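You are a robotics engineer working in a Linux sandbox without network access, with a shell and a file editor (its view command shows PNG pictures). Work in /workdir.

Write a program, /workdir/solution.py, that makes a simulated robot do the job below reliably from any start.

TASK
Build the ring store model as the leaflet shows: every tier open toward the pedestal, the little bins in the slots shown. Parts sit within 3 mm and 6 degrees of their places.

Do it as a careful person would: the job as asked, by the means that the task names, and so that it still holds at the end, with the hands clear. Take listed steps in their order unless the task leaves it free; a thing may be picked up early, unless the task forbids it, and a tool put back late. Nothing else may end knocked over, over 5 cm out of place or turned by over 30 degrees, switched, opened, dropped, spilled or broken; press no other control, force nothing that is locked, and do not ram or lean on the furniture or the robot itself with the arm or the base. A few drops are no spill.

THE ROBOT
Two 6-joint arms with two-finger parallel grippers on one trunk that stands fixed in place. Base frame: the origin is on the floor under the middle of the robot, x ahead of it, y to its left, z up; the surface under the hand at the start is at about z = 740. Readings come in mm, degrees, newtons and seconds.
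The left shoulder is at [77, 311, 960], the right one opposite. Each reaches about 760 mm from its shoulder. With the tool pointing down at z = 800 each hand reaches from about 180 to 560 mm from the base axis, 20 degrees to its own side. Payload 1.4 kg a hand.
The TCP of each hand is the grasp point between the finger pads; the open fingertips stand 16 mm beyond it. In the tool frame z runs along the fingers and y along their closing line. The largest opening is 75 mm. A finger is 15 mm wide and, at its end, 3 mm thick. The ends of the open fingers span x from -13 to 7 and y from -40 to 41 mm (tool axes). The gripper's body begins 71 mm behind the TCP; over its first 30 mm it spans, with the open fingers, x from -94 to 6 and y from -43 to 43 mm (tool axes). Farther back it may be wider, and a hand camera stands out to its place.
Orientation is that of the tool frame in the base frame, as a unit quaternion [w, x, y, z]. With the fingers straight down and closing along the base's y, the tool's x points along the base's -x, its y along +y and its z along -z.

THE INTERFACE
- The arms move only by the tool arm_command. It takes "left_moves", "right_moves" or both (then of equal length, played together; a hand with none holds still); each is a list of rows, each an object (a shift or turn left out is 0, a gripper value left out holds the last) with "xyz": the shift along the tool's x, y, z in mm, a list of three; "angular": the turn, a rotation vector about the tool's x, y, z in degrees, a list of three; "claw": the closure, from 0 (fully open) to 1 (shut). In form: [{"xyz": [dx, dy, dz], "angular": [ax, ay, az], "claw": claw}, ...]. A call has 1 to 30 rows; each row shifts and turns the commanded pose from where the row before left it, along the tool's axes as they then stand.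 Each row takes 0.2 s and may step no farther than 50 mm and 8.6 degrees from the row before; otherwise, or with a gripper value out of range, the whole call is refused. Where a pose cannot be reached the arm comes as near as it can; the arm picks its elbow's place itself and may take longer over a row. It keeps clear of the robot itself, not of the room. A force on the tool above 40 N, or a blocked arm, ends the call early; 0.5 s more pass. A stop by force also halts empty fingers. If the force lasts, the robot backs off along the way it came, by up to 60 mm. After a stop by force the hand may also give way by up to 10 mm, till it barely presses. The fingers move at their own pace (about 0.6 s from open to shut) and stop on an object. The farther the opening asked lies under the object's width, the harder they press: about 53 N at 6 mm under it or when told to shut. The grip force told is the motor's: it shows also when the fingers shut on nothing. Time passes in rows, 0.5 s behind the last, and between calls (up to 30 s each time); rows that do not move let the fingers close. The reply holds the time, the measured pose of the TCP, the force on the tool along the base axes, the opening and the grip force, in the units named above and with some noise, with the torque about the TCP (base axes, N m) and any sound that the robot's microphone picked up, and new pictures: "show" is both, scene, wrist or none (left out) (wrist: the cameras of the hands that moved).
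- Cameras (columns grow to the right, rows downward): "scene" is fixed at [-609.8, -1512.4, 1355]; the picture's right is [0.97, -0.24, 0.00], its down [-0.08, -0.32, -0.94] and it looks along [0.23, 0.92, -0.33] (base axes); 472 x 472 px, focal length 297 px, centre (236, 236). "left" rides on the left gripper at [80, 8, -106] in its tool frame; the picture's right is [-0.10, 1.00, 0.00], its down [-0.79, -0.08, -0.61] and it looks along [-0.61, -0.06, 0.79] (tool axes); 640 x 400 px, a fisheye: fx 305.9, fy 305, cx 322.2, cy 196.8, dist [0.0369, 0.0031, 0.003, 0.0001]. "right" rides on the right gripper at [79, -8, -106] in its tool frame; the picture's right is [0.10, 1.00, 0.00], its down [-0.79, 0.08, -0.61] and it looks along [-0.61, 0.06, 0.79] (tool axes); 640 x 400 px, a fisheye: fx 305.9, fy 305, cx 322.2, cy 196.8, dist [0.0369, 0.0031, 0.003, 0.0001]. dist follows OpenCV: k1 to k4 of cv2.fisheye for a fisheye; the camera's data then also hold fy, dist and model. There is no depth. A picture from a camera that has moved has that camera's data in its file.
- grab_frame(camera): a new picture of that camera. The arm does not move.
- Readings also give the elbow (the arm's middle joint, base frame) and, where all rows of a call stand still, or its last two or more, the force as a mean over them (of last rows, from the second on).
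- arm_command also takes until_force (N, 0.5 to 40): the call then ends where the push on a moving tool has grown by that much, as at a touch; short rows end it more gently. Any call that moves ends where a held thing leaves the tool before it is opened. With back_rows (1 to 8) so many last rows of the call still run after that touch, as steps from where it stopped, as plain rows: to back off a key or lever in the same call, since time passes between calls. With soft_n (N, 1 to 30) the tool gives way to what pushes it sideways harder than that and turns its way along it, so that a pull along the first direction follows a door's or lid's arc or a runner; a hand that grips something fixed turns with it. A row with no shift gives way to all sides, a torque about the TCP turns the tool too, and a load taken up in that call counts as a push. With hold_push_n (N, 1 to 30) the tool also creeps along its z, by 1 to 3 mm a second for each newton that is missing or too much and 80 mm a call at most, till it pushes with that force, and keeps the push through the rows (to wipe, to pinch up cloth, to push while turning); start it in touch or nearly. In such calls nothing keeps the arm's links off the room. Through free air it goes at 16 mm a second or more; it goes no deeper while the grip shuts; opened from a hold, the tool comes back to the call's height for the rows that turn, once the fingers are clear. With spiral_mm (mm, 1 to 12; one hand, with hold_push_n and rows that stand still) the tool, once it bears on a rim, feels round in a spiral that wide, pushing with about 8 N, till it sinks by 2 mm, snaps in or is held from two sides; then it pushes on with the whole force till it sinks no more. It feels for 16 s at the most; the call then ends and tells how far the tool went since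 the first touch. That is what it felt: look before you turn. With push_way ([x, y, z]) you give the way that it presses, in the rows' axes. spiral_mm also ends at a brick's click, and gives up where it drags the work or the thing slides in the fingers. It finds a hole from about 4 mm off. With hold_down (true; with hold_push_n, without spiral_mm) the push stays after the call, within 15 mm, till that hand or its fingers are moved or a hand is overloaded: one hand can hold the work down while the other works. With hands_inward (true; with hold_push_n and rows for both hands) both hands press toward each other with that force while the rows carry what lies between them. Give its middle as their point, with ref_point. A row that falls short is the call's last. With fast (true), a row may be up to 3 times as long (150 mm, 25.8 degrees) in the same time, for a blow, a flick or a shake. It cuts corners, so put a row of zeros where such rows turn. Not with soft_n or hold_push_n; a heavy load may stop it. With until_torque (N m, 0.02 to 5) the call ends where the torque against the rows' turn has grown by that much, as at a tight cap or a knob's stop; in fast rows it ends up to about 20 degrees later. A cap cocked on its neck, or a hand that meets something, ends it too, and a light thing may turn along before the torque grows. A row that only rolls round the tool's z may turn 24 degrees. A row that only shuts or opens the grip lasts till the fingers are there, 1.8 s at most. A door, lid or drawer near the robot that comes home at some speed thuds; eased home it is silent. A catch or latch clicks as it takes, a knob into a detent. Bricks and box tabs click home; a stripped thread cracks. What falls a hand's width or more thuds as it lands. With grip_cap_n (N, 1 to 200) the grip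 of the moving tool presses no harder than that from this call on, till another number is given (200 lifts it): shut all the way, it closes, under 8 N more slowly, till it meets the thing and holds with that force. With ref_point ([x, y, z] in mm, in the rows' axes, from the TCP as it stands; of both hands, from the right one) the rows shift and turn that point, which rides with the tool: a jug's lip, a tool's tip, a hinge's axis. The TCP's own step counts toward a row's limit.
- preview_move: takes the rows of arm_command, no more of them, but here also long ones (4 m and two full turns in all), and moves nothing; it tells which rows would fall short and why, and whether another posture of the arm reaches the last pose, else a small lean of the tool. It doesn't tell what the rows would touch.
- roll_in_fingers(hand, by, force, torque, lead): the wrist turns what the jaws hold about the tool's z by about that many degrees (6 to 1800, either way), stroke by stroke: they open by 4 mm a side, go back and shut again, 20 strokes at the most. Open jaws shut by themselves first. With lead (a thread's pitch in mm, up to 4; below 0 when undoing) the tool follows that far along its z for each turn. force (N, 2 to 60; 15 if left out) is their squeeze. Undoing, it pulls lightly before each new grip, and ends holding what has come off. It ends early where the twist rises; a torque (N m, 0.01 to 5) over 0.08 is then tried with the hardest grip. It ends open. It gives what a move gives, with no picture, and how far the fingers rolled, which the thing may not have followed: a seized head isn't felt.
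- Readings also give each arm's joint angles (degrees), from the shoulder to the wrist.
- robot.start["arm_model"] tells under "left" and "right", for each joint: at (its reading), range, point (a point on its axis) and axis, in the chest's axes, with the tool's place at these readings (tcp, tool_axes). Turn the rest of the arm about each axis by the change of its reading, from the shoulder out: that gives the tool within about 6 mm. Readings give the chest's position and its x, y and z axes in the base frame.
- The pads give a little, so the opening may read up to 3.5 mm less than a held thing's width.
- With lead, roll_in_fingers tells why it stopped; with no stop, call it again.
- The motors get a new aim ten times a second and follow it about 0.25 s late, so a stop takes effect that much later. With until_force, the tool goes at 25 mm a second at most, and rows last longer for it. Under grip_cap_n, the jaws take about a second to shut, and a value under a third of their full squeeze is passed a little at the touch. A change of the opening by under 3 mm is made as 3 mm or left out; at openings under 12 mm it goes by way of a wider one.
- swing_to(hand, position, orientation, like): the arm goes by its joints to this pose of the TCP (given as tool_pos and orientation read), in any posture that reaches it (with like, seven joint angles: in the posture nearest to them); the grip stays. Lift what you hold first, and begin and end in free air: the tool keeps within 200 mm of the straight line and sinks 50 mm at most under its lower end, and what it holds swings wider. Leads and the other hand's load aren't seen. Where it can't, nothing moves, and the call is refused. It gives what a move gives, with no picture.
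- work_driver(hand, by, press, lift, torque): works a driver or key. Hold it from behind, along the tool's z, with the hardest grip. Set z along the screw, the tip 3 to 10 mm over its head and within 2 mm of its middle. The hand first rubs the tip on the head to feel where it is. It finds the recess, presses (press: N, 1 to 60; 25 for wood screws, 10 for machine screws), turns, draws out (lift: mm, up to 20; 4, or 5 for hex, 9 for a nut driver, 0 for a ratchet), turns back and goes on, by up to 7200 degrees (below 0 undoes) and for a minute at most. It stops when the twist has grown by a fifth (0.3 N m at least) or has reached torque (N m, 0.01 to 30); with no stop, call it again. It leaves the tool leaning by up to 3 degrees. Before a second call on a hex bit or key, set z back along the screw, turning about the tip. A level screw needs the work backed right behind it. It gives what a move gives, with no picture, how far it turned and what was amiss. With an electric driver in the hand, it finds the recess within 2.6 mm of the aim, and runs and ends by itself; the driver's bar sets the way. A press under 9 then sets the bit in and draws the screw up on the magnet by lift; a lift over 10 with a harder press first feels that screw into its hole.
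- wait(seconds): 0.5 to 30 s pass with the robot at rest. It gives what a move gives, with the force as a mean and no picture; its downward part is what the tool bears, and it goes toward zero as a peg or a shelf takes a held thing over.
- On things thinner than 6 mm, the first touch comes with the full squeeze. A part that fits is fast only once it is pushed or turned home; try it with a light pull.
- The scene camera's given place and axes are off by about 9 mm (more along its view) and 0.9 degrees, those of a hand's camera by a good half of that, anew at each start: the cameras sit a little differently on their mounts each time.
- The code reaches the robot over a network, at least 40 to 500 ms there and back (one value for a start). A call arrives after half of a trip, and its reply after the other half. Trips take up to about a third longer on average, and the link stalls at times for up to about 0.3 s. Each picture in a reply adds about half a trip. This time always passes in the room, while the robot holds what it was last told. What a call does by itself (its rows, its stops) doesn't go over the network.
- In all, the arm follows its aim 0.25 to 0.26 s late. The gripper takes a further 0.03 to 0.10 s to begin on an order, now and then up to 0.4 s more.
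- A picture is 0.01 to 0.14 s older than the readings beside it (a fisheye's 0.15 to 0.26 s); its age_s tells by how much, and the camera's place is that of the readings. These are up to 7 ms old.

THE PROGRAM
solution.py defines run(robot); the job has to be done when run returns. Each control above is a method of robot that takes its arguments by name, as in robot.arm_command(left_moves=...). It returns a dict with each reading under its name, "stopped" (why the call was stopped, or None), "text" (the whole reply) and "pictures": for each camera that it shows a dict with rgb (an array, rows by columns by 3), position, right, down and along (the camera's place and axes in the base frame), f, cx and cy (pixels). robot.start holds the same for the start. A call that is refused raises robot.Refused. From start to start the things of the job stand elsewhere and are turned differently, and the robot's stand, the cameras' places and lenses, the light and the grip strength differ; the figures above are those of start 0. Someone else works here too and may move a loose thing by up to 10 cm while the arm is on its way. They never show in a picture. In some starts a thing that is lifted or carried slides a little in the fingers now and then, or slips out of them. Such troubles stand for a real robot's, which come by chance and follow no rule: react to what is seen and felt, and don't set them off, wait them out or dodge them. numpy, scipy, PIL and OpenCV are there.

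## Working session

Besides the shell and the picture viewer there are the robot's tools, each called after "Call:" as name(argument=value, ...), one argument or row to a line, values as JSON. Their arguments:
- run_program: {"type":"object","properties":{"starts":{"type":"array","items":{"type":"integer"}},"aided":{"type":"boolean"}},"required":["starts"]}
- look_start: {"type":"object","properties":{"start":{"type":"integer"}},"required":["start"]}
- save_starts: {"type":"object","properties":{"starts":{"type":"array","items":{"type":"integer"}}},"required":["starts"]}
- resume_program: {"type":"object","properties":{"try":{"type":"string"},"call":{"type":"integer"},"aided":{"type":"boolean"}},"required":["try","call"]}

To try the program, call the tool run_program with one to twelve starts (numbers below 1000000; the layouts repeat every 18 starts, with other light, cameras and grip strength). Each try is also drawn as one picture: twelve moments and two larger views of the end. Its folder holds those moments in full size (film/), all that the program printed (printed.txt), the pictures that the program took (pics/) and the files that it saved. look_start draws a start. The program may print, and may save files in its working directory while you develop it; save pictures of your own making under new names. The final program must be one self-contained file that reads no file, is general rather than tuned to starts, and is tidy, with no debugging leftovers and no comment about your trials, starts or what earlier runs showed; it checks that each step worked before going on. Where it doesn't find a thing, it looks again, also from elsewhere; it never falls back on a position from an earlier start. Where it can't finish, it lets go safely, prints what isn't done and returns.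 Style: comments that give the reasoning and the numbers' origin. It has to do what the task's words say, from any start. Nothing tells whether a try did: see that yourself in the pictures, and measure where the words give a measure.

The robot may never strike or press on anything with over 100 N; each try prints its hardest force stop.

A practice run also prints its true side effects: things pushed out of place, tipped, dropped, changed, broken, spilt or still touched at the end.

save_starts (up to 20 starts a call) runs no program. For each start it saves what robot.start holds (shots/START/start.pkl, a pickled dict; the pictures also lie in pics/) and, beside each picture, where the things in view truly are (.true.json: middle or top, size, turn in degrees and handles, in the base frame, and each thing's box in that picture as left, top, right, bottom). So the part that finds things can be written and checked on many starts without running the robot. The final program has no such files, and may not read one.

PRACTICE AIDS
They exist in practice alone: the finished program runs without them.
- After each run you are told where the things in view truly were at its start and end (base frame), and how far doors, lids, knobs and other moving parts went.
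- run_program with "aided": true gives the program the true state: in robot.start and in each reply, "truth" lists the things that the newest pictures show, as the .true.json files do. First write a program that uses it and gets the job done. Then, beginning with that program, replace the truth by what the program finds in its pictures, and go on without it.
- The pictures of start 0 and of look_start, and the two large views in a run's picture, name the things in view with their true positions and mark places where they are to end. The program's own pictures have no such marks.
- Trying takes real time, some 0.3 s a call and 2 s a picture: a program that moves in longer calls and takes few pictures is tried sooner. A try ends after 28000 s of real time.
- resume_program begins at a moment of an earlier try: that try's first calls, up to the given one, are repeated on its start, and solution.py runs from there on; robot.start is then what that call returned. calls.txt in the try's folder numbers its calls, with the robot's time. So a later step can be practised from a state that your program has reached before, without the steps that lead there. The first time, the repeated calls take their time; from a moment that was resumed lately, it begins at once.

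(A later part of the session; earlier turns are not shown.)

View /workdir/pics/a.png

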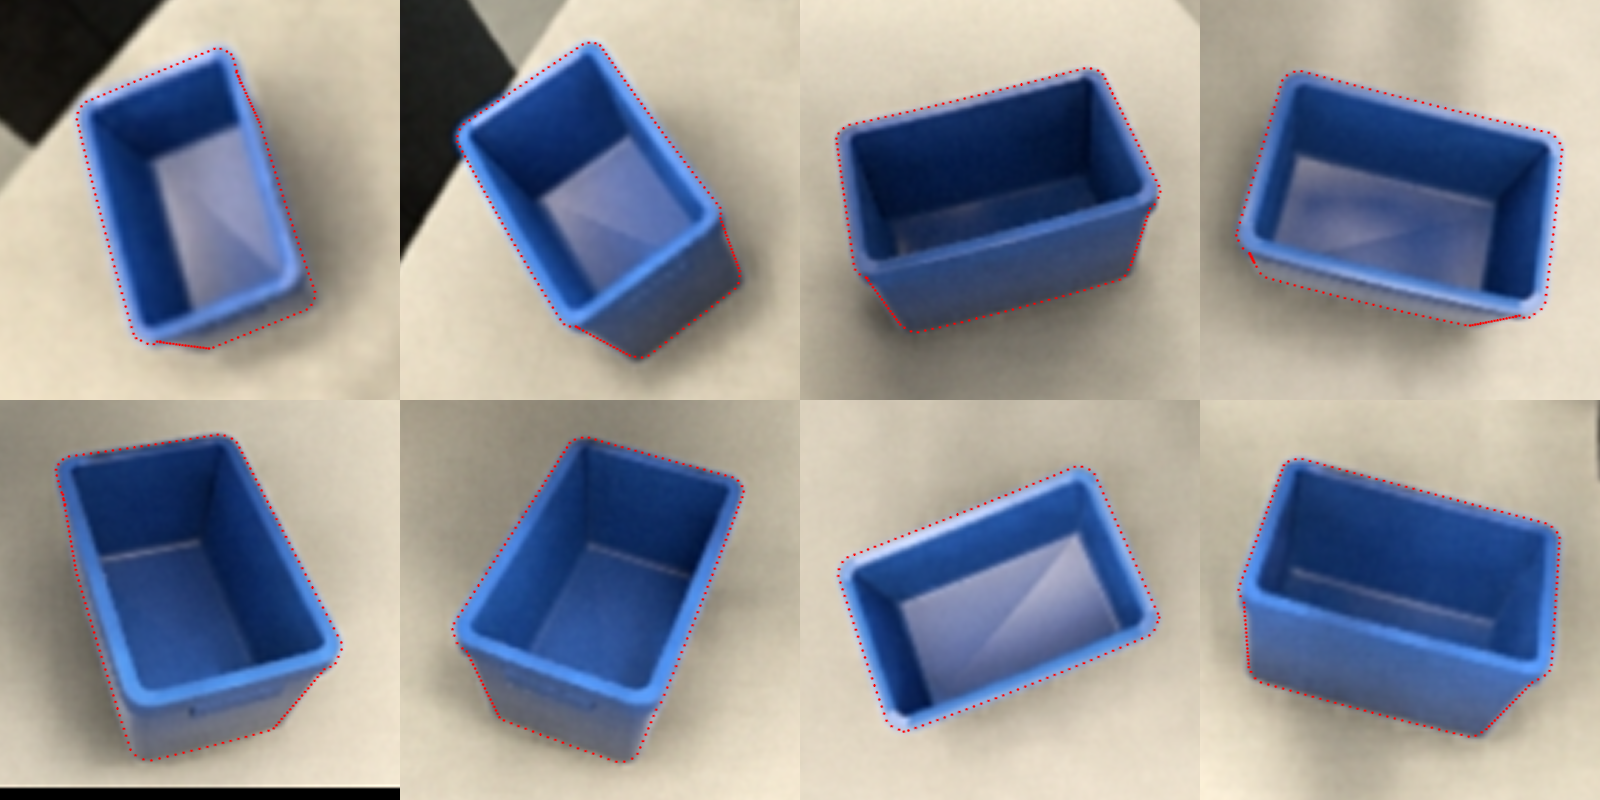

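```bash
cd /workdir && ls && wc -l src/*.py dev/*.py && cat src/10_geom.py src/20_models.py
```

```text
dev
pics
runs
shots
solution.py
src
start0
summ.py
  157 src/10_geom.py
  113 src/20_models.py
  151 src/30_vision.py
  221 src/40_arm.py
   42 dev/cal3.py
    3 dev/dev.py
   21 dev/draw.py
   16 dev/fing0.py
   34 dev/fitbase.py
   28 dev/fitfing.py
   39 dev/fitparts.py
   40 dev/fitparts2.py
   28 dev/fittier.py
   13 dev/fric.py
   34 dev/kinfit.py
   84 dev/lib0.py
    7 dev/noise.py
    9 dev/old.py
   37 dev/ph.py
  119 dev/vis0.py
 1196 total
from collections import namedtuple
from functools import lru_cache

import cv2
import numpy as np
from scipy.spatial import ConvexHull
from scipy.spatial.transform import Rotation

# ---------------------------------------------------------------------------
# Poses (4 x 4 matrices; mm and degrees throughout)
# ---------------------------------------------------------------------------

RAD = np.pi / 180


def rot(axis, angle):
    """Pose that turns about the x, y or z axis (0, 1, 2)."""
    c, s = np.cos(angle * RAD), np.sin(angle * RAD)
    i, j = (axis + 1) % 3, (axis + 2) % 3
    T = np.eye(4)
    T[i, i], T[i, j], T[j, i], T[j, j] = c, -s, s, c
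    return T


def shift(x, y, z):
    T = np.eye(4)
    T[:3, 3] = x, y, z
    return T


def upright(x, y, z, yaw):
    return shift(x, y, z) @ rot(2, yaw)


def from_vector(v):
    """Pose from a shift (first three) and a rotation vector (last three)."""
    T = shift(*v[:3])
    T[:3, :3] = cv2.Rodrigues(np.asarray(v[3:], float) * RAD)[0]
    return T


def to_vector(T):
    return np.r_[T[:3, 3], Rotation.from_matrix(T[:3, :3]).as_rotvec(degrees=True)]


inverse = np.linalg.inv


def apply(T, points):
    return np.asarray(points) @ T[:3, :3].T + T[:3, 3]


def yaw_of(T):
    return np.arctan2(T[1, 0] - T[0, 1], T[0, 0] + T[1, 1]) / RAD


def tilt_of(T):
    return np.arccos(np.clip(T[2, 2], -1, 1)) / RAD


def wrap(angle, period=360):
    return (angle + period / 2) % period - period / 2


def unit(v):
    return v / (np.linalg.norm(v, axis=-1, keepdims=True) + 1e-12)


# ---------------------------------------------------------------------------
# Shapes: unions of convex solids, each given by its corners
# ---------------------------------------------------------------------------

def box(x0, x1, y0, y1, z0, z1):
    return np.array([[x, y, z] for x in (x0, x1) for y in (y0, y1) for z in (z0, z1)], float)


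def ring(radius, z, x=0.0, y=0.0, sides=16):
    a = (np.arange(sides) + 0.5) * 2 * np.pi / sides
    return np.stack([x + radius * np.cos(a), y + radius * np.sin(a), np.full(sides, float(z))], 1)


def cylinder(radius, z0, z1, x=0.0, y=0.0, sides=16):
    return np.vstack([ring(radius, z0, x, y, sides), ring(radius, z1, x, y, sides)])


STEP, ROUND, YELLOW, BLUE = range(4)


class Shape:
    """Convex solids, with points sampled along the edges that a picture can show.

    An edge is a STEP in brightness, a ROUND side that shows only as an outline,
    the middle of a printed YELLOW line, or the outline of a BLUE thing.
    `prints` are (kind, from, to, normal) of lines drawn on a face.
    """

    def __init__(self, solids, prints=(), spacing=2.0, blue=False):
        self.solids = solids
        self.corners = np.vstack(solids)
        self.low, self.high = self.corners.min(0), self.corners.max(0)
        self.centre = (self.low + self.high) / 2
        self.radius = np.linalg.norm(self.corners - self.centre, axis=1).max()
        planes, edges = [], []
        for corners in solids:
            hull = ConvexHull(corners)
            planes.append(np.unique(hull.equations.round(4), axis=0))
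            normals = hull.equations[:, :3]
            for i, others in enumerate(hull.neighbors):
                for k, j in enumerate(others):
                    bend = normals[i] @ normals[j]
                    if i < j and bend < 0.999:
                        a, b = corners[np.delete(hull.simplices[i], k)]
                        kind = BLUE if blue else ROUND if bend > 0.68 else STEP
                        edges.append((kind, a, b, normals[i], normals[j]))
        self.planes = np.vstack(planes)
        self.first_plane = np.cumsum([0] + [len(p) for p in planes[:-1]])
        edges += [(kind, np.array(a, float), np.array(b, float), n, n) for kind, a, b, n in prints]
        rows = []
        for kind, a, b, n1, n2 in edges:
            count = max(1, int(round(np.linalg.norm(b - a) / spacing)))
            for t in (np.arange(count) + 0.5) / count:
                rows.append(np.r_[a + t * (b - a), unit(b - a), n1, n2, kind])
        rows = np.array(rows)
        p, n1, n2 = rows[:, :3], rows[:, 6:9], rows[:, 9:12]
        # Where another solid continues a face, the edge between them does not show.
        bend = np.sum(n1 * n2, 1, keepdims=True)
        over1 = self.depth(p + 0.05 * n1 - 0.2 * unit(n2 - bend * n1)) < 0
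        over2 = self.depth(p + 0.05 * n2 - 0.2 * unit(n1 - bend * n2)) < 0
        beyond = self.depth(p + 0.1 * (n1 + n2)) < 0
        crease = beyond & (over1 != over2)
        keep = crease | ~(over1 | over2 | beyond)
        n1[crease & over1] = n2[crease & over1]
        n2[crease & over2] = n1[crease & over2]
        self.points, self.tangents = p[keep], rows[keep, 3:6]
        self.normals1, self.normals2 = n1[keep], n2[keep]
        self.kinds = rows[keep, 12].astype(int)

    def depth(self, points):
        """How far points lie outside the shape (a lower bound); below 0 inside."""
        heights = points @ self.planes[:, :3].T + self.planes[:, 3]
        return np.maximum.reduceat(heights, self.first_plane, axis=1).min(1)

    def hides(self, eye, points, margin=0.0):
        """Which points lie behind the shape (grown by margin) as seen from eye."""
        rays = points - eye
        along = np.clip(rays @ (self.centre - eye) / np.sum(rays * rays, 1), 0, 1)
        near = np.linalg.norm(eye + along[:, None] * rays - self.centre, axis=1) < self.radius + margin
        hidden = np.zeros(len(points), bool)
        if near.any():
            slope = (rays[near] @ self.planes[:, :3].T).astype(np.float32)
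            height = (self.planes[:, :3] @ eye + self.planes[:, 3] - margin).astype(np.float32)
            slope[slope == 0] = 1e-9
            t = -height / slope
            enter = np.maximum.reduceat(np.where(slope < 0, t, 0), self.first_plane, axis=1)
            leave = np.minimum.reduceat(np.where(slope > 0, t, 1), self.first_plane, axis=1)
            hidden[near] = (np.maximum(enter, 0) < np.minimum(leave, 1)).any(1)
        return hidden


# ---------------------------------------------------------------------------
# The kit. All sizes were measured from close-up pictures of the parts.
# Each part's origin is the middle of its underside; +y is its back.
# ---------------------------------------------------------------------------

TABLE_Z = 740.0
PLATE = 12.0                    # thickness of the base plate; its origin is on its top face
RING = shift(0, -72, 0)         # centre of the ring, where the pedestal stands
TOWER_ANGLES = (35, 0, -35)     # left, middle and right tower as seen from the pedestal
TOWER_RADIUS = 147.1
TIER_HEIGHT = 39.0
STUDS = [(x, y) for x in (-24.5, 24.5) for y in (-17.6, 17.6)]
BIN_IN_TIER = shift(0, -7.5, 2.5)
SIGN_PLACE = shift(91.65, -75.3, 0)
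STICKER = (-127.5, -61.1, -100.2, -33.8)    # the BIN PLAN: left, right, bottom, top
UP = np.array([0.0, 0.0, 1.0])


def tower_place(tower, level):
    return RING @ rot(2, TOWER_ANGLES[tower]) @ shift(0, TOWER_RADIUS, level * TIER_HEIGHT)


def loop(kind, corners, trim=0.0):
    """Printed lines round a polygon on a face that looks up."""
    pairs = zip(np.roll(corners, 1, axis=0), corners)
    return [(kind, a + trim * (b - a), b + trim * (a - b), UP) for a, b in pairs]


def base_shape():
    solids = [box(-140, 140, -110, 110, -PLATE, 0), apply(RING, cylinder(3, 0, 8, sides=12))]
    solids += [apply(SIGN_PLACE, cylinder(2, 0, 4.5, x, sides=12)) for x in (-20, 20)]
    prints = loop(YELLOW, apply(RING, ring(25.2, 0, sides=48)))
    for tower in range(3):
        T = tower_place(tower, 0)
        solids += [apply(T, cylinder(2, 0, 4.5, x, y, 12)) for x, y in STUDS]
        footprint = [[-33.1, -39.7, 0], [33.1, -39.7, 0], [33.1, 26.5, 0], [-33.1, 26.5, 0]]
        prints += loop(YELLOW, apply(T, footprint), 0.05)
    x0, x1, y0, y1 = STICKER
    prints += loop(STEP, np.array([[x0, y0, 0.4], [x1, y0, 0.4], [x1, y1, 0.4], [x0, y1, 0.4]]))
    return Shape(solids, prints, 3.0)


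def tier_shape():
    top = TIER_HEIGHT
    solids = [box(-20, 20, 18.2, 22.1, 15.8, 23.6), box(-20, 20, 18.1, 22.1, 0, 2.5)]
    for x, y in STUDS:
        solids.append(box(x - 4.5, x + 4.5, y - 4.5, y + 4.5, 0, top))
        solids.append(np.vstack([cylinder(2.05, top, top + 3.5, x, y, 10), ring(1.1, top + 5.1, x, y, 10)]))
    for side in (-1, 1):
        brace = [[24.5 + i * 1.2, y, z + k * 2.6] for i in (-1, 1) for k in (-1, 1)
                 for y, z in ((-13.1, 7.8), (13.1, 33.5))]
        for solid in (box(20.2, 28.8, -13.1, 13.1, top - 4.8, top), box(20.3, 28.7, -13.1, 13.1, 0, 4.2),
                      np.array(brace), box(7.2, 20, -33.9, 18.1, 0, 2.5)):
            solids.append(solid * [side, 1, 1])
    return Shape(solids, spacing=1.8)


def bin_shape():
    def rounded(a, b, z):
        return [[i * x, k * y, z] for i in (-1, 1) for k in (-1, 1) for x, y in ((a, b - 1), (a - 1, b))]
    return Shape([np.array(rounded(13.7, 22.4, 0) + rounded(16.3, 25.8, 27.5)),
                  np.array(rounded(17.5, 27, 27.5) + rounded(17.5, 27, 30))], spacing=1.5, blue=True)


def beam_shape():
    """Three straight pieces over the towers' backs, and two that join them."""
    def end(angle, x):
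        return apply(shift(0, -164.7, 0) @ rot(2, angle), [[x, r, z] for r in (160.2, 169.2) for z in (0, 18)])
    ends = [end(angle, x) for angle in TOWER_ANGLES for x in (-29.1, 29.1)]
    return Shape([np.vstack(pair) for pair in zip(ends, ends[1:])], spacing=2.5)


def sign_shape():
    stripe = [(STEP, [-29.5, side * 2.4, z], [29.5, side * 2.4, z], np.array([0.0, side, 0.0]))
              for side in (-1, 1) for z in (10.6, 18.2)]
    return Shape([box(-29.6, 29.6, -8.9, 8.9, 0, 6.6), box(-29.6, 29.6, -2.4, 2.4, 6.6, 48.2)], stripe, 1.5)


def pedestal_shape():
    steps = ((20, 0, 2.5), (10.8, 2.5, 44.4), (15.6, 44.4, 48.4))
    return Shape([cylinder(*step, sides=24) for step in steps] + [cylinder(2.9, 48.4, 55, sides=12)])


def figure_shape():
    """The little model arm; it reaches out along +y."""
    def roller(radius, half_width, at):
        return cylinder(radius, -half_width, half_width, *at)[:, [2, 0, 1]]

    def link(half_width, half_depth, a, b):
        across = half_depth * unit(b - a)[::-1] * [-1, 1]
        return np.array([[x, *(e + k * across)] for x in (-half_width, half_width) for e in (a, b) for k in (-1, 1)])

    shoulder, elbow, wrist = np.array([[2, 25.5], [-11.9, 66.8], [23.7, 75.1]])
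    return Shape([cylinder(14.8, 0, 7.4), cylinder(12.4, 7.4, 21), roller(8.8, 8.8, shoulder),
                  link(7, 4.8, shoulder, elbow), roller(7.9, 8.9, elbow), link(6.7, 3.5, elbow, wrist),
                  roller(5.4, 8.9, wrist), box(-7.6, 7.6, 18.9, 28.3, 60.5, 75)])


SHAPES = {"base": base_shape(), "tier": tier_shape(), "bin": bin_shape(), "beam": beam_shape(),
          "sign": sign_shape(), "pedestal": pedestal_shape(), "figure": figure_shape()}

# A finger in the tool frame, in cuts from its tip up: z, camera-side x, far x, thickness.
FINGER_CUTS = np.array([[16, 5, -7.2, 3.4], [-5, 5.7, -23.7, 6.3], [-30, 8.6, -39, 12.9], [-58, 11, -70, 22.6]])


@lru_cache(maxsize=64)
def finger_shape(opening):
    cuts = [np.array([[near, 0, z], [near - 1, thick, z], [far, 0, z], [far, thick / 2, z]])
            for z, near, far, thick in FINGER_CUTS]
    return Shape([(np.vstack(pair) + [0, opening / 2, 0]) * [1, side, 1]
                  for side in (-1, 1) for pair in zip(cuts, cuts[1:])], spacing=1.5)
```

```bash
cd /workdir && cat src/30_vision.py src/40_arm.py
```

```text
# ---------------------------------------------------------------------------
# Pictures, and fitting the shapes' edges to them
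# ---------------------------------------------------------------------------

class Picture:
    """A hand camera's fisheye picture. `pose` is the camera's; `cover` is what of the robot blocks its view."""

    def __init__(self, data, pose, cover=()):
        self.pose, self.cover = pose, list(cover)
        self.focal = np.array([data["f"], data["fy"]])
        self.centre = np.array([data["cx"], data["cy"]])
        self.dist = np.asarray(data["dist"])
        self.rgb = cv2.GaussianBlur(np.asarray(data["rgb"], np.float32), (0, 0), 0.6)
        # Most of a picture is plain, so the smaller steps between neighbours measure its grain.
        steps = np.diff(cv2.blur(self.rgb[:200, 100:-100], (1, 3)), axis=1)
        self.grain = max(np.percentile(np.sqrt((steps ** 2).mean(2)), 35), 0.3)

    def bulge(self, angle):
        return np.polyval([*self.dist[::-1], 1], angle * angle)

    def project(self, points):
        seen = apply(inverse(self.pose), points)
        off = np.hypot(seen[..., 0], seen[..., 1]) + 1e-9
        angle = np.arctan2(off, seen[..., 2])
        return self.centre + self.focal * seen[..., :2] * (angle * self.bulge(angle) / off)[..., None]

    def inside(self, pixels):
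        height, width = self.rgb.shape[:2]
        u, v = pixels[..., 0], pixels[..., 1]
        # The lens's circle of 345 px cuts off the corners.
        return ((u > 4) & (u < width - 5) & (v > 4) & (v < height - 5)
                & (np.linalg.norm(pixels - self.centre, axis=-1) < 335))

    def sample(self, pixels):
        pixels = pixels.astype(np.float32)
        return cv2.remap(self.rgb, pixels[..., 0], pixels[..., 1], cv2.INTER_LINEAR, borderMode=cv2.BORDER_REPLICATE)

    def shows(self, points, others=()):
        """Which points lie in the picture and behind neither the hand nor the others."""
        shown = self.inside(self.project(points))
        for shape, T in [*self.cover, *others]:
            back = inverse(T)
            shown[shown] = ~shape.hides(apply(back, self.pose[:3, 3]), apply(back, points[shown]), 0.6)
        return shown


class Edges:
    """The edge points of placed shapes (pairs of shape and pose) that a picture should show."""

    def __init__(self, picture, items, others=()):
        found = []
        for n, (shape, T) in enumerate(items):
            eye = apply(inverse(T), picture.pose[:3, 3])
            view = unit(eye - shape.points)
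            facing1, facing2 = np.sum(view * shape.normals1, 1), np.sum(view * shape.normals2, 1)
            outline = (shape.kinds == ROUND) | (shape.kinds == BLUE)
            i = np.flatnonzero(np.where(outline, facing1 * facing2 < 0, np.maximum(facing1, facing2) > 0.03))
            outward = unit(shape.normals1[i] + shape.normals2[i])
            lifted = shape.points[i] + 0.25 * outward
            keep = ~shape.hides(eye, lifted)
            # An outline must have none of its own shape behind it.
            behind = lifted + 80 * unit(lifted - eye)
            if (shape.kinds == BLUE).any():
                keep &= ~shape.hides(eye, behind)
            keep[keep] = picture.shows(apply(T, lifted[keep]), [*items[:n], *items[n + 1:], *others])
            i, R = i[keep], T[:3, :3].T
            found.append((apply(T, shape.points[i]), shape.tangents[i] @ R, outward[keep] @ R, shape.kinds[i]))
        self.picture = picture
        self.points, self.tangents, outward, self.kinds = map(np.concatenate, zip(*found))
        self.pixels = picture.project(self.points)
        self.along = unit(picture.project(self.points + 0.2 * self.tangents) - self.pixels)
        across = self.along[:, ::-1] * [-1, 1]
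        out = np.sum((picture.project(self.points + 0.2 * outward) - self.pixels) * across, 1)
        self.across = across * np.where(out < 0, -1, 1)[:, None]

    def __len__(self):
        return len(self.points)

    def peaks(self, reach):
        """Across each edge point, every half pixel within reach: where an edge lies and how strong it is."""
        offsets = np.arange(-reach - 2.5, reach + 2.6, 0.5)
        line = self.pixels[:, None] + offsets[None, :, None] * self.across[:, None]
        profile = sum(self.picture.sample(line + a * self.along[:, None]) for a in (-1.5, 0, 1.5)) / 3
        step = profile[:, 5:-3] - profile[:, 3:-5]
        y = profile @ np.float32([0.7, 0.7, -1.1])
        ridge = (y[:, 3:-5] + y[:, 4:-4] + y[:, 5:-3]) / 3 - (y[:, :-8] + y[:, 8:]) / 2
        kinds = self.kinds[:, None]
        strength = np.where(kinds == YELLOW, ridge, np.where(kinds == BLUE, (step[..., 0] - step[..., 2]) / 2,
                                                             np.sqrt((step * step).mean(2)))).clip(0)
        a, b, c = strength[:, :-2], strength[:, 1:-1], strength[:, 2:]
        peak = (b > a) & (b >= c)
        where = offsets[5:-5] + np.where(peak, 0.25 * (a - c) / np.minimum(a - 2 * b + c, -1e-6), 0)
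        b = np.where(peak, b, 0)
        # A peak counts as far as it stands out of the grain and compares with the strongest near it.
        worth = b ** 2 / (b ** 2 + (4 * self.picture.grain) ** 2) * np.sqrt(b / (b.max(1, keepdims=True) + 1e-6))
        return where, worth

    def slopes(self, frame):
        """Pixels across each edge per mm and degree that the shapes move in the frame's axes."""
        G = np.stack([np.sum((self.picture.project(self.points + 0.05 * axis) - self.pixels) * self.across, 1)
                      for axis in frame[:3, :3].T], 1) / 0.05
        return np.hstack([G, np.cross(apply(inverse(frame), self.points), G) * RAD])


Fit = namedtuple("Fit", "move score count information")


def track(picture, items, others, frame, slack, reaches=(6, 3, 2)):
    """Moves the items as one body onto the picture's edges.

    `slack` is how far they may be off (mm and degrees, in the frame's axes).
    The score is the share of their edge points that the picture confirms.
    """
    prior = np.diag(1 / np.asarray(slack, float) ** 2)
    x, move = np.zeros(6), np.eye(4)
    for reach in reaches:
        edges = Edges(picture, [(shape, move @ T) for shape, T in items], others)
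        if len(edges) < 12:
            return Fit(np.eye(4), 0.0, 0, np.zeros((6, 6)))
        where, worth = edges.peaks(reach)
        J, step = edges.slopes(frame @ shift(*x[:3])), np.zeros(6)
        for width in np.geomspace(reach / 2, max(reach / 5, 0.6), 8):
            miss = where - (J @ step)[:, None]
            share = worth * np.exp(-0.5 * (miss / width) ** 2)
            total = share.sum(1)
            miss = (share * miss).sum(1) / (total + 1e-9)
            weight = total / (total + 0.15) / (2 * width) ** 2
            information = (J.T * weight) @ J
            step += np.linalg.solve(information + prior, (J.T * weight) @ miss - prior @ (x + step))
        x += step
        move = frame @ from_vector(x) @ inverse(frame)
    return Fit(move, float(np.mean(total / (total + 0.15))), len(edges), information)


def search(picture, items, others, frame, spans, steps):
    """The best move of the items on a grid of small shifts and turns; tracking alone can lock onto a wrong edge."""
    edges = Edges(picture, items, others)
    if len(edges) < 12:
        return np.eye(4), 0.0
    grid = np.stack(np.meshgrid(*[np.arange(-a, a + 1e-6, b) for a, b in zip(spans, steps)]), -1).reshape(-1, 6)
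    some = slice(None, None, 1 + len(edges) // 250)
    offsets = grid.astype(np.float32) @ edges.slopes(frame)[some].T.astype(np.float32)
    reach = int(min(np.abs(offsets).max() + 3, 45))
    worth = edges.peaks(reach)[1][some].astype(np.float32)
    table = np.minimum(6 * cv2.GaussianBlur(worth, (0, 0), 2.4, sigmaY=0.01), 1)
    table -= 0.5 * table.mean(1, keepdims=True)
    columns = np.clip(np.rint((offsets + reach) * 2).astype(int), 0, table.shape[1] - 1)
    scores = table[np.arange(len(table)), columns].mean(1)
    return frame @ from_vector(grid[scores.argmax()]) @ inverse(frame), float(scores.max())


# ---------------------------------------------------------------------------
# The arms
# ---------------------------------------------------------------------------

# Link lengths and joint ranges are those of robot.start["arm_model"]; its third joint is fixed.
SIDES = {"left": 1, "right": -1}
UPPER_ARM, FOREARM, FOREARM_BEND = 264.0, np.hypot(245, 60), np.arctan2(60, 245) / RAD
JOINT_LOW = np.array([-148, -88, 2, -88, 2, -118.0])
JOINT_HIGH = np.array([173, 118, 175, 88, 178, 118.0])
WRIST_TO_TCP = np.array([44, 0, 166.3])
CAMERA_MOUNTS = {"left": from_vector([79.39, 8.05, -106.06, -28.47, -31.33, 91.73]),
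                 "right": from_vector([79.48, -7.88, -107.52, -30.59, -27.7, 81.06])}
OPEN = 75.0
# Degrees by which friction keeps each joint behind its command (measured in free air).
FRICTION_LAG = np.array([0.3, 1.2, 0.75, 0.65, 0.57, 0.6])
RUN_IN = np.array([0.6, 1.2, 1.2, 1.2, 0.8, 0.8])
HAND_BODY = Shape([box(-102, 13, -63, 63, -95, -54)], spacing=50)


def arm_frames(side, q):
    """Poses of the elbow, the wrist and the tool at these joint angles."""
    shoulder = shift(60, 300 * side, 960) @ rot(2, -side * q[0]) @ shift(20, 0, 0) @ rot(1, q[1])
    elbow = shoulder @ shift(0, 0, UPPER_ARM) @ rot(1, q[2] - 90)
    wrist = elbow @ shift(245, 0, 60) @ rot(1, q[3])
    flange = wrist @ shift(74, 0, 0) @ rot(2, side * (q[4] - 90)) @ rot(0, -side * q[5]) @ rot(1, 90)
    return elbow, wrist, flange @ shift(*WRIST_TO_TCP)


def tool_pose(side, q):
    return arm_frames(side, q)[2]


def joint_angles(side, T):
    """Joint angles (elbow up) for one tool pose or a stack of them; NaN out of reach."""
    R = T[..., :3, :3]
    x, y, z = np.moveaxis(T[..., :3, 3] - R @ WRIST_TO_TCP - [60, 300 * side, 960], -1, 0)
    turn = np.arctan2(y, x)
    c, s = np.cos(turn), np.sin(turn)

    def in_arm_plane(v):
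        return c * v[..., 0] + s * v[..., 1], c * v[..., 1] - s * v[..., 0], v[..., 2]

    (zx, zy, zz), (_, yy, _), (_, xy, _) = (in_arm_plane(R[..., :, k]) for k in (2, 1, 0))
    dip, swing, roll = np.arctan2(-zz, zx), np.arcsin(np.clip(zy, -1, 1)), np.arctan2(xy, yy)
    out, up = np.hypot(x, y) - 20 - 74 * np.cos(dip), z + 74 * np.sin(dip)
    span = np.hypot(out, up)
    with np.errstate(invalid="ignore"):
        elbow = np.arccos((UPPER_ARM ** 2 + FOREARM ** 2 - span ** 2) / (2 * UPPER_ARM * FOREARM))
        rise = np.arccos((UPPER_ARM ** 2 + span ** 2 - FOREARM ** 2) / (2 * UPPER_ARM * span))
    q1, q2 = 90 - (np.arctan2(up, out) + rise) / RAD, 180 - elbow / RAD + FOREARM_BEND
    return np.stack([-side * turn / RAD, q1, q2, dip / RAD - q1 - q2 + 90, 90 + side * swing / RAD,
                     -side * roll / RAD], -1)


def joint_room(q):
    """Degrees left to the nearest joint limit; the stretched elbow counts as one, 20 degrees early."""
    room = np.minimum(q - JOINT_LOW, JOINT_HIGH - q).min(-1)
    return np.nan_to_num(np.minimum(room, q[..., 2] - FOREARM_BEND - 20), nan=-99)


def hand_down(yaw, pitch=0.0, roll=0.0):
    """Fingers down, the camera on the side opposite to yaw; a pitch swings the camera down."""
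    return rot(2, yaw) @ rot(1, -pitch) @ rot(0, roll) @ rot(1, 180)


class Arm:
    """One arm, with a model of where its hand truly is.

    `errors` holds the joints' zero offsets (6), the share of a joint's lag behind
    its command that the link lags again (6), the camera's mount (6) and the
    shoulder's seat (6). `eye` is the camera's pose as seen from the fingers.
    """

    def __init__(self, robot, name):
        self.robot, self.name, self.side = robot, name, SIDES[name]
        self.errors = np.zeros(24)
        self.eye = CAMERA_MOUNTS[name]
        self.lag = np.array([-FRICTION_LAG, FRICTION_LAG])
        self.way = np.ones(6)
        self.read(robot.start)
        self.aim = self.q.copy()

    def read(self, reply):
        # Joint angles come in tenths of a degree; the tool's place, in tenths of a mm, refines them.
        q = np.delete(np.array(reply[self.name + "_joint angles"], float), 2)
        place = tool_pose(self.side, q)[:3, 3]
        J = np.array([tool_pose(self.side, q + 0.01 * e)[:3, 3] - place for e in np.eye(6)]).T / 0.01
        miss = reply[self.name + "_tool_pos"] - place
        self.q = q + J.T @ np.linalg.solve(J @ J.T + 4 * np.eye(3), miss)
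        self.width = reply[self.name + "_gripper_width"]
        self.force = np.array(reply[self.name + "_contact_force"])
        self.reply = reply

    def seat(self, errors):
        middle = shift(60, 300 * self.side, 920)
        return middle @ from_vector(errors[18:]) @ inverse(middle)

    def camera_pose(self, q, lag, errors):
        tool = tool_pose(self.side, q + errors[:6] + errors[6:12] * lag)
        return self.seat(errors) @ tool @ CAMERA_MOUNTS[self.name] @ from_vector(errors[12:18])

    def hand_at(self, q):
        return self.camera_pose(q, 0, self.errors) @ inverse(self.eye)

    @property
    def hand(self):
        return self.camera_pose(self.q, self.aim - self.q, self.errors) @ inverse(self.eye)

    def joints_for(self, hand):
        """Readings at which the hand truly has this pose (or each of a stack)."""
        mount = CAMERA_MOUNTS[self.name] @ from_vector(self.errors[12:18])
        tool = inverse(self.seat(self.errors)) @ hand @ self.eye @ inverse(mount)
        return joint_angles(self.side, tool) - self.errors[:6]

    def picture(self):
        """The picture that came with the last reply."""
        hand = self.hand
        cover = [(finger_shape(round(self.width)), hand), (HAND_BODY, hand)]
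        return Picture(self.reply["pictures"][self.name], hand @ self.eye, cover)

    def command(self, aims, opening=None, look=False, **options):
        """Sends the arm through these joint aims, a row each. Returns why it was stopped, if it was."""
        rows, last = [], tool_pose(self.side, self.aim)
        for aim in aims:
            pose = tool_pose(self.side, aim)
            step = to_vector(inverse(last) @ pose)
            rows.append({"xyz": step[:3].tolist(), "angular": step[3:].tolist()})
            last = pose
        if opening is not None:
            rows[0]["claw"] = float(np.clip(1 - opening / OPEN, 0, 1))
        # A picture is up to 0.26 s old, so the arm first stands still for two rows.
        rows += [{"xyz": [0, 0, 0]}] * 2 * look
        for i in range(0, len(rows), 30):
            if look and i + 30 >= len(rows):
                options["show"] = "wrist"
            self.read(self.robot.arm_command(**{self.name + "_moves": rows[i:i + 30]}, **options))
            stopped = self.reply["stopped"]
            if stopped:
                self.aim = self.nearest_aim(aims) if "row's line" in stopped else self.q.copy()
                return stopped
        self.aim = np.array(aims[-1])
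        return None

    def nearest_aim(self, aims):
        """After a touch the command stays on its way, as far along as the tool got."""
        way = [self.aim, *aims]
        between = [a + (b - a) * t for a, b in zip(way, way[1:]) for t in np.linspace(0, 1, 8)]
        here = tool_pose(self.side, self.q)[:3, 3]
        return min(between, key=lambda aim: np.linalg.norm(tool_pose(self.side, aim)[:3, 3] - here))

    def leading(self, path, pace):
        """Aims along a path of joint readings at `pace` mm a row, each joint's command leading by its lag."""
        aims, q, aim = [], self.q, self.aim
        for goal in path:
            step = np.abs(goal - q)
            reach = np.linalg.norm(tool_pose(self.side, goal)[:3, 3] - tool_pose(self.side, q)[:3, 3])
            count = int(np.ceil(max(reach / pace, step.sum() / (0.25 * pace + 1), step.max() / (0.12 * pace + 1), 1)))
            lag = np.where(goal > q, self.lag[1], self.lag[0])
            lead = np.where(step > 0.03, lag * (1 - self.errors[6:12]), aim - q)
            aims += [q + (goal - q) * (k + 1) / count + lead for k in range(count)]
            q, aim = goal, aims[-1]
        return aims

    def follow(self, path, pace=40.0, **options):
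        return self.command(self.split(self.leading(path, pace)), **options)

    def split(self, aims):
        """Adds aims wherever a row would pass the limits of 50 mm and 8.6 degrees."""
        out, last = [], self.aim
        for aim in aims:
            step = to_vector(inverse(tool_pose(self.side, last)) @ tool_pose(self.side, aim))
            count = int(max(np.linalg.norm(step[:3]) / 46, np.linalg.norm(step[3:]) / 8)) + 1
            out += [last + (aim - last) * (k + 1) / count for k in range(count)]
            last = aim
        return out

    def line(self, goal, pace=15.0, **options):
        """Moves the hand straight to a pose."""
        start = self.hand_at(self.q)
        step = to_vector(inverse(start) @ goal)
        count = int(np.linalg.norm(step[:3]) / max(pace, 10)) + 1
        path = self.joints_for(np.array([start @ from_vector(step * (k + 1) / count) for k in range(count)]))
        if joint_room(path).min() < -5:
            raise Failed("a straight move leaves the arm's reach")
        return self.follow(path, pace, **options)

    def run_in(self, goal, rise, **options):
        """Comes down to a pose from `rise` mm above it.

        Friction makes a joint's resting place depend on the side it came from, so
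        every joint is first taken back far enough to arrive from a known side.
        """
        heights = np.linspace(rise, 0, int(rise / 5) + 1)
        path = self.joints_for(np.array([shift(0, 0, h) @ goal for h in heights]))
        if joint_room(path).min() < -5:
            raise Failed("a place is out of the arm's reach")
        travel = path[-1] - path[0]
        self.way = np.where(np.abs(travel) > 0.25, np.sign(travel), self.way)
        back = self.way * np.maximum(RUN_IN - self.way * travel, 0)
        path -= back * np.clip(2 * heights / rise - 1, 0, 1)[:, None]
        lead = np.where(self.way > 0, self.lag[1], self.lag[0]) * (1 - self.errors[6:12])
        behind = np.where(self.way > 0, self.lag[0], self.lag[1]) * (1 - self.errors[6:12])
        aims = self.leading([path[0]], 15.0)[:-1] + [path[0] + behind] * 2
        return self.command(self.split(aims + list(path + lead)), **options)

    def learn_lag(self):
        """Notes the lag that each joint has at the end of a run-in in free air."""
        self.lag[(self.way > 0).astype(int), np.arange(6)] = self.aim - self.q

    def reset_aim(self):
        """After a touch the commanded pose is not known exactly; a swing on the spot sets it anew."""
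        T = tool_pose(self.side, self.aim)
        x, y, z, w = Rotation.from_matrix(T[:3, :3]).as_quat()
        self.read(self.robot.swing_to(hand=self.name, position=T[:3, 3].tolist(), orientation=[w, x, y, z],
                                      like=np.insert(self.q, 2, 0).tolist()))


class Failed(Exception):
    pass
```

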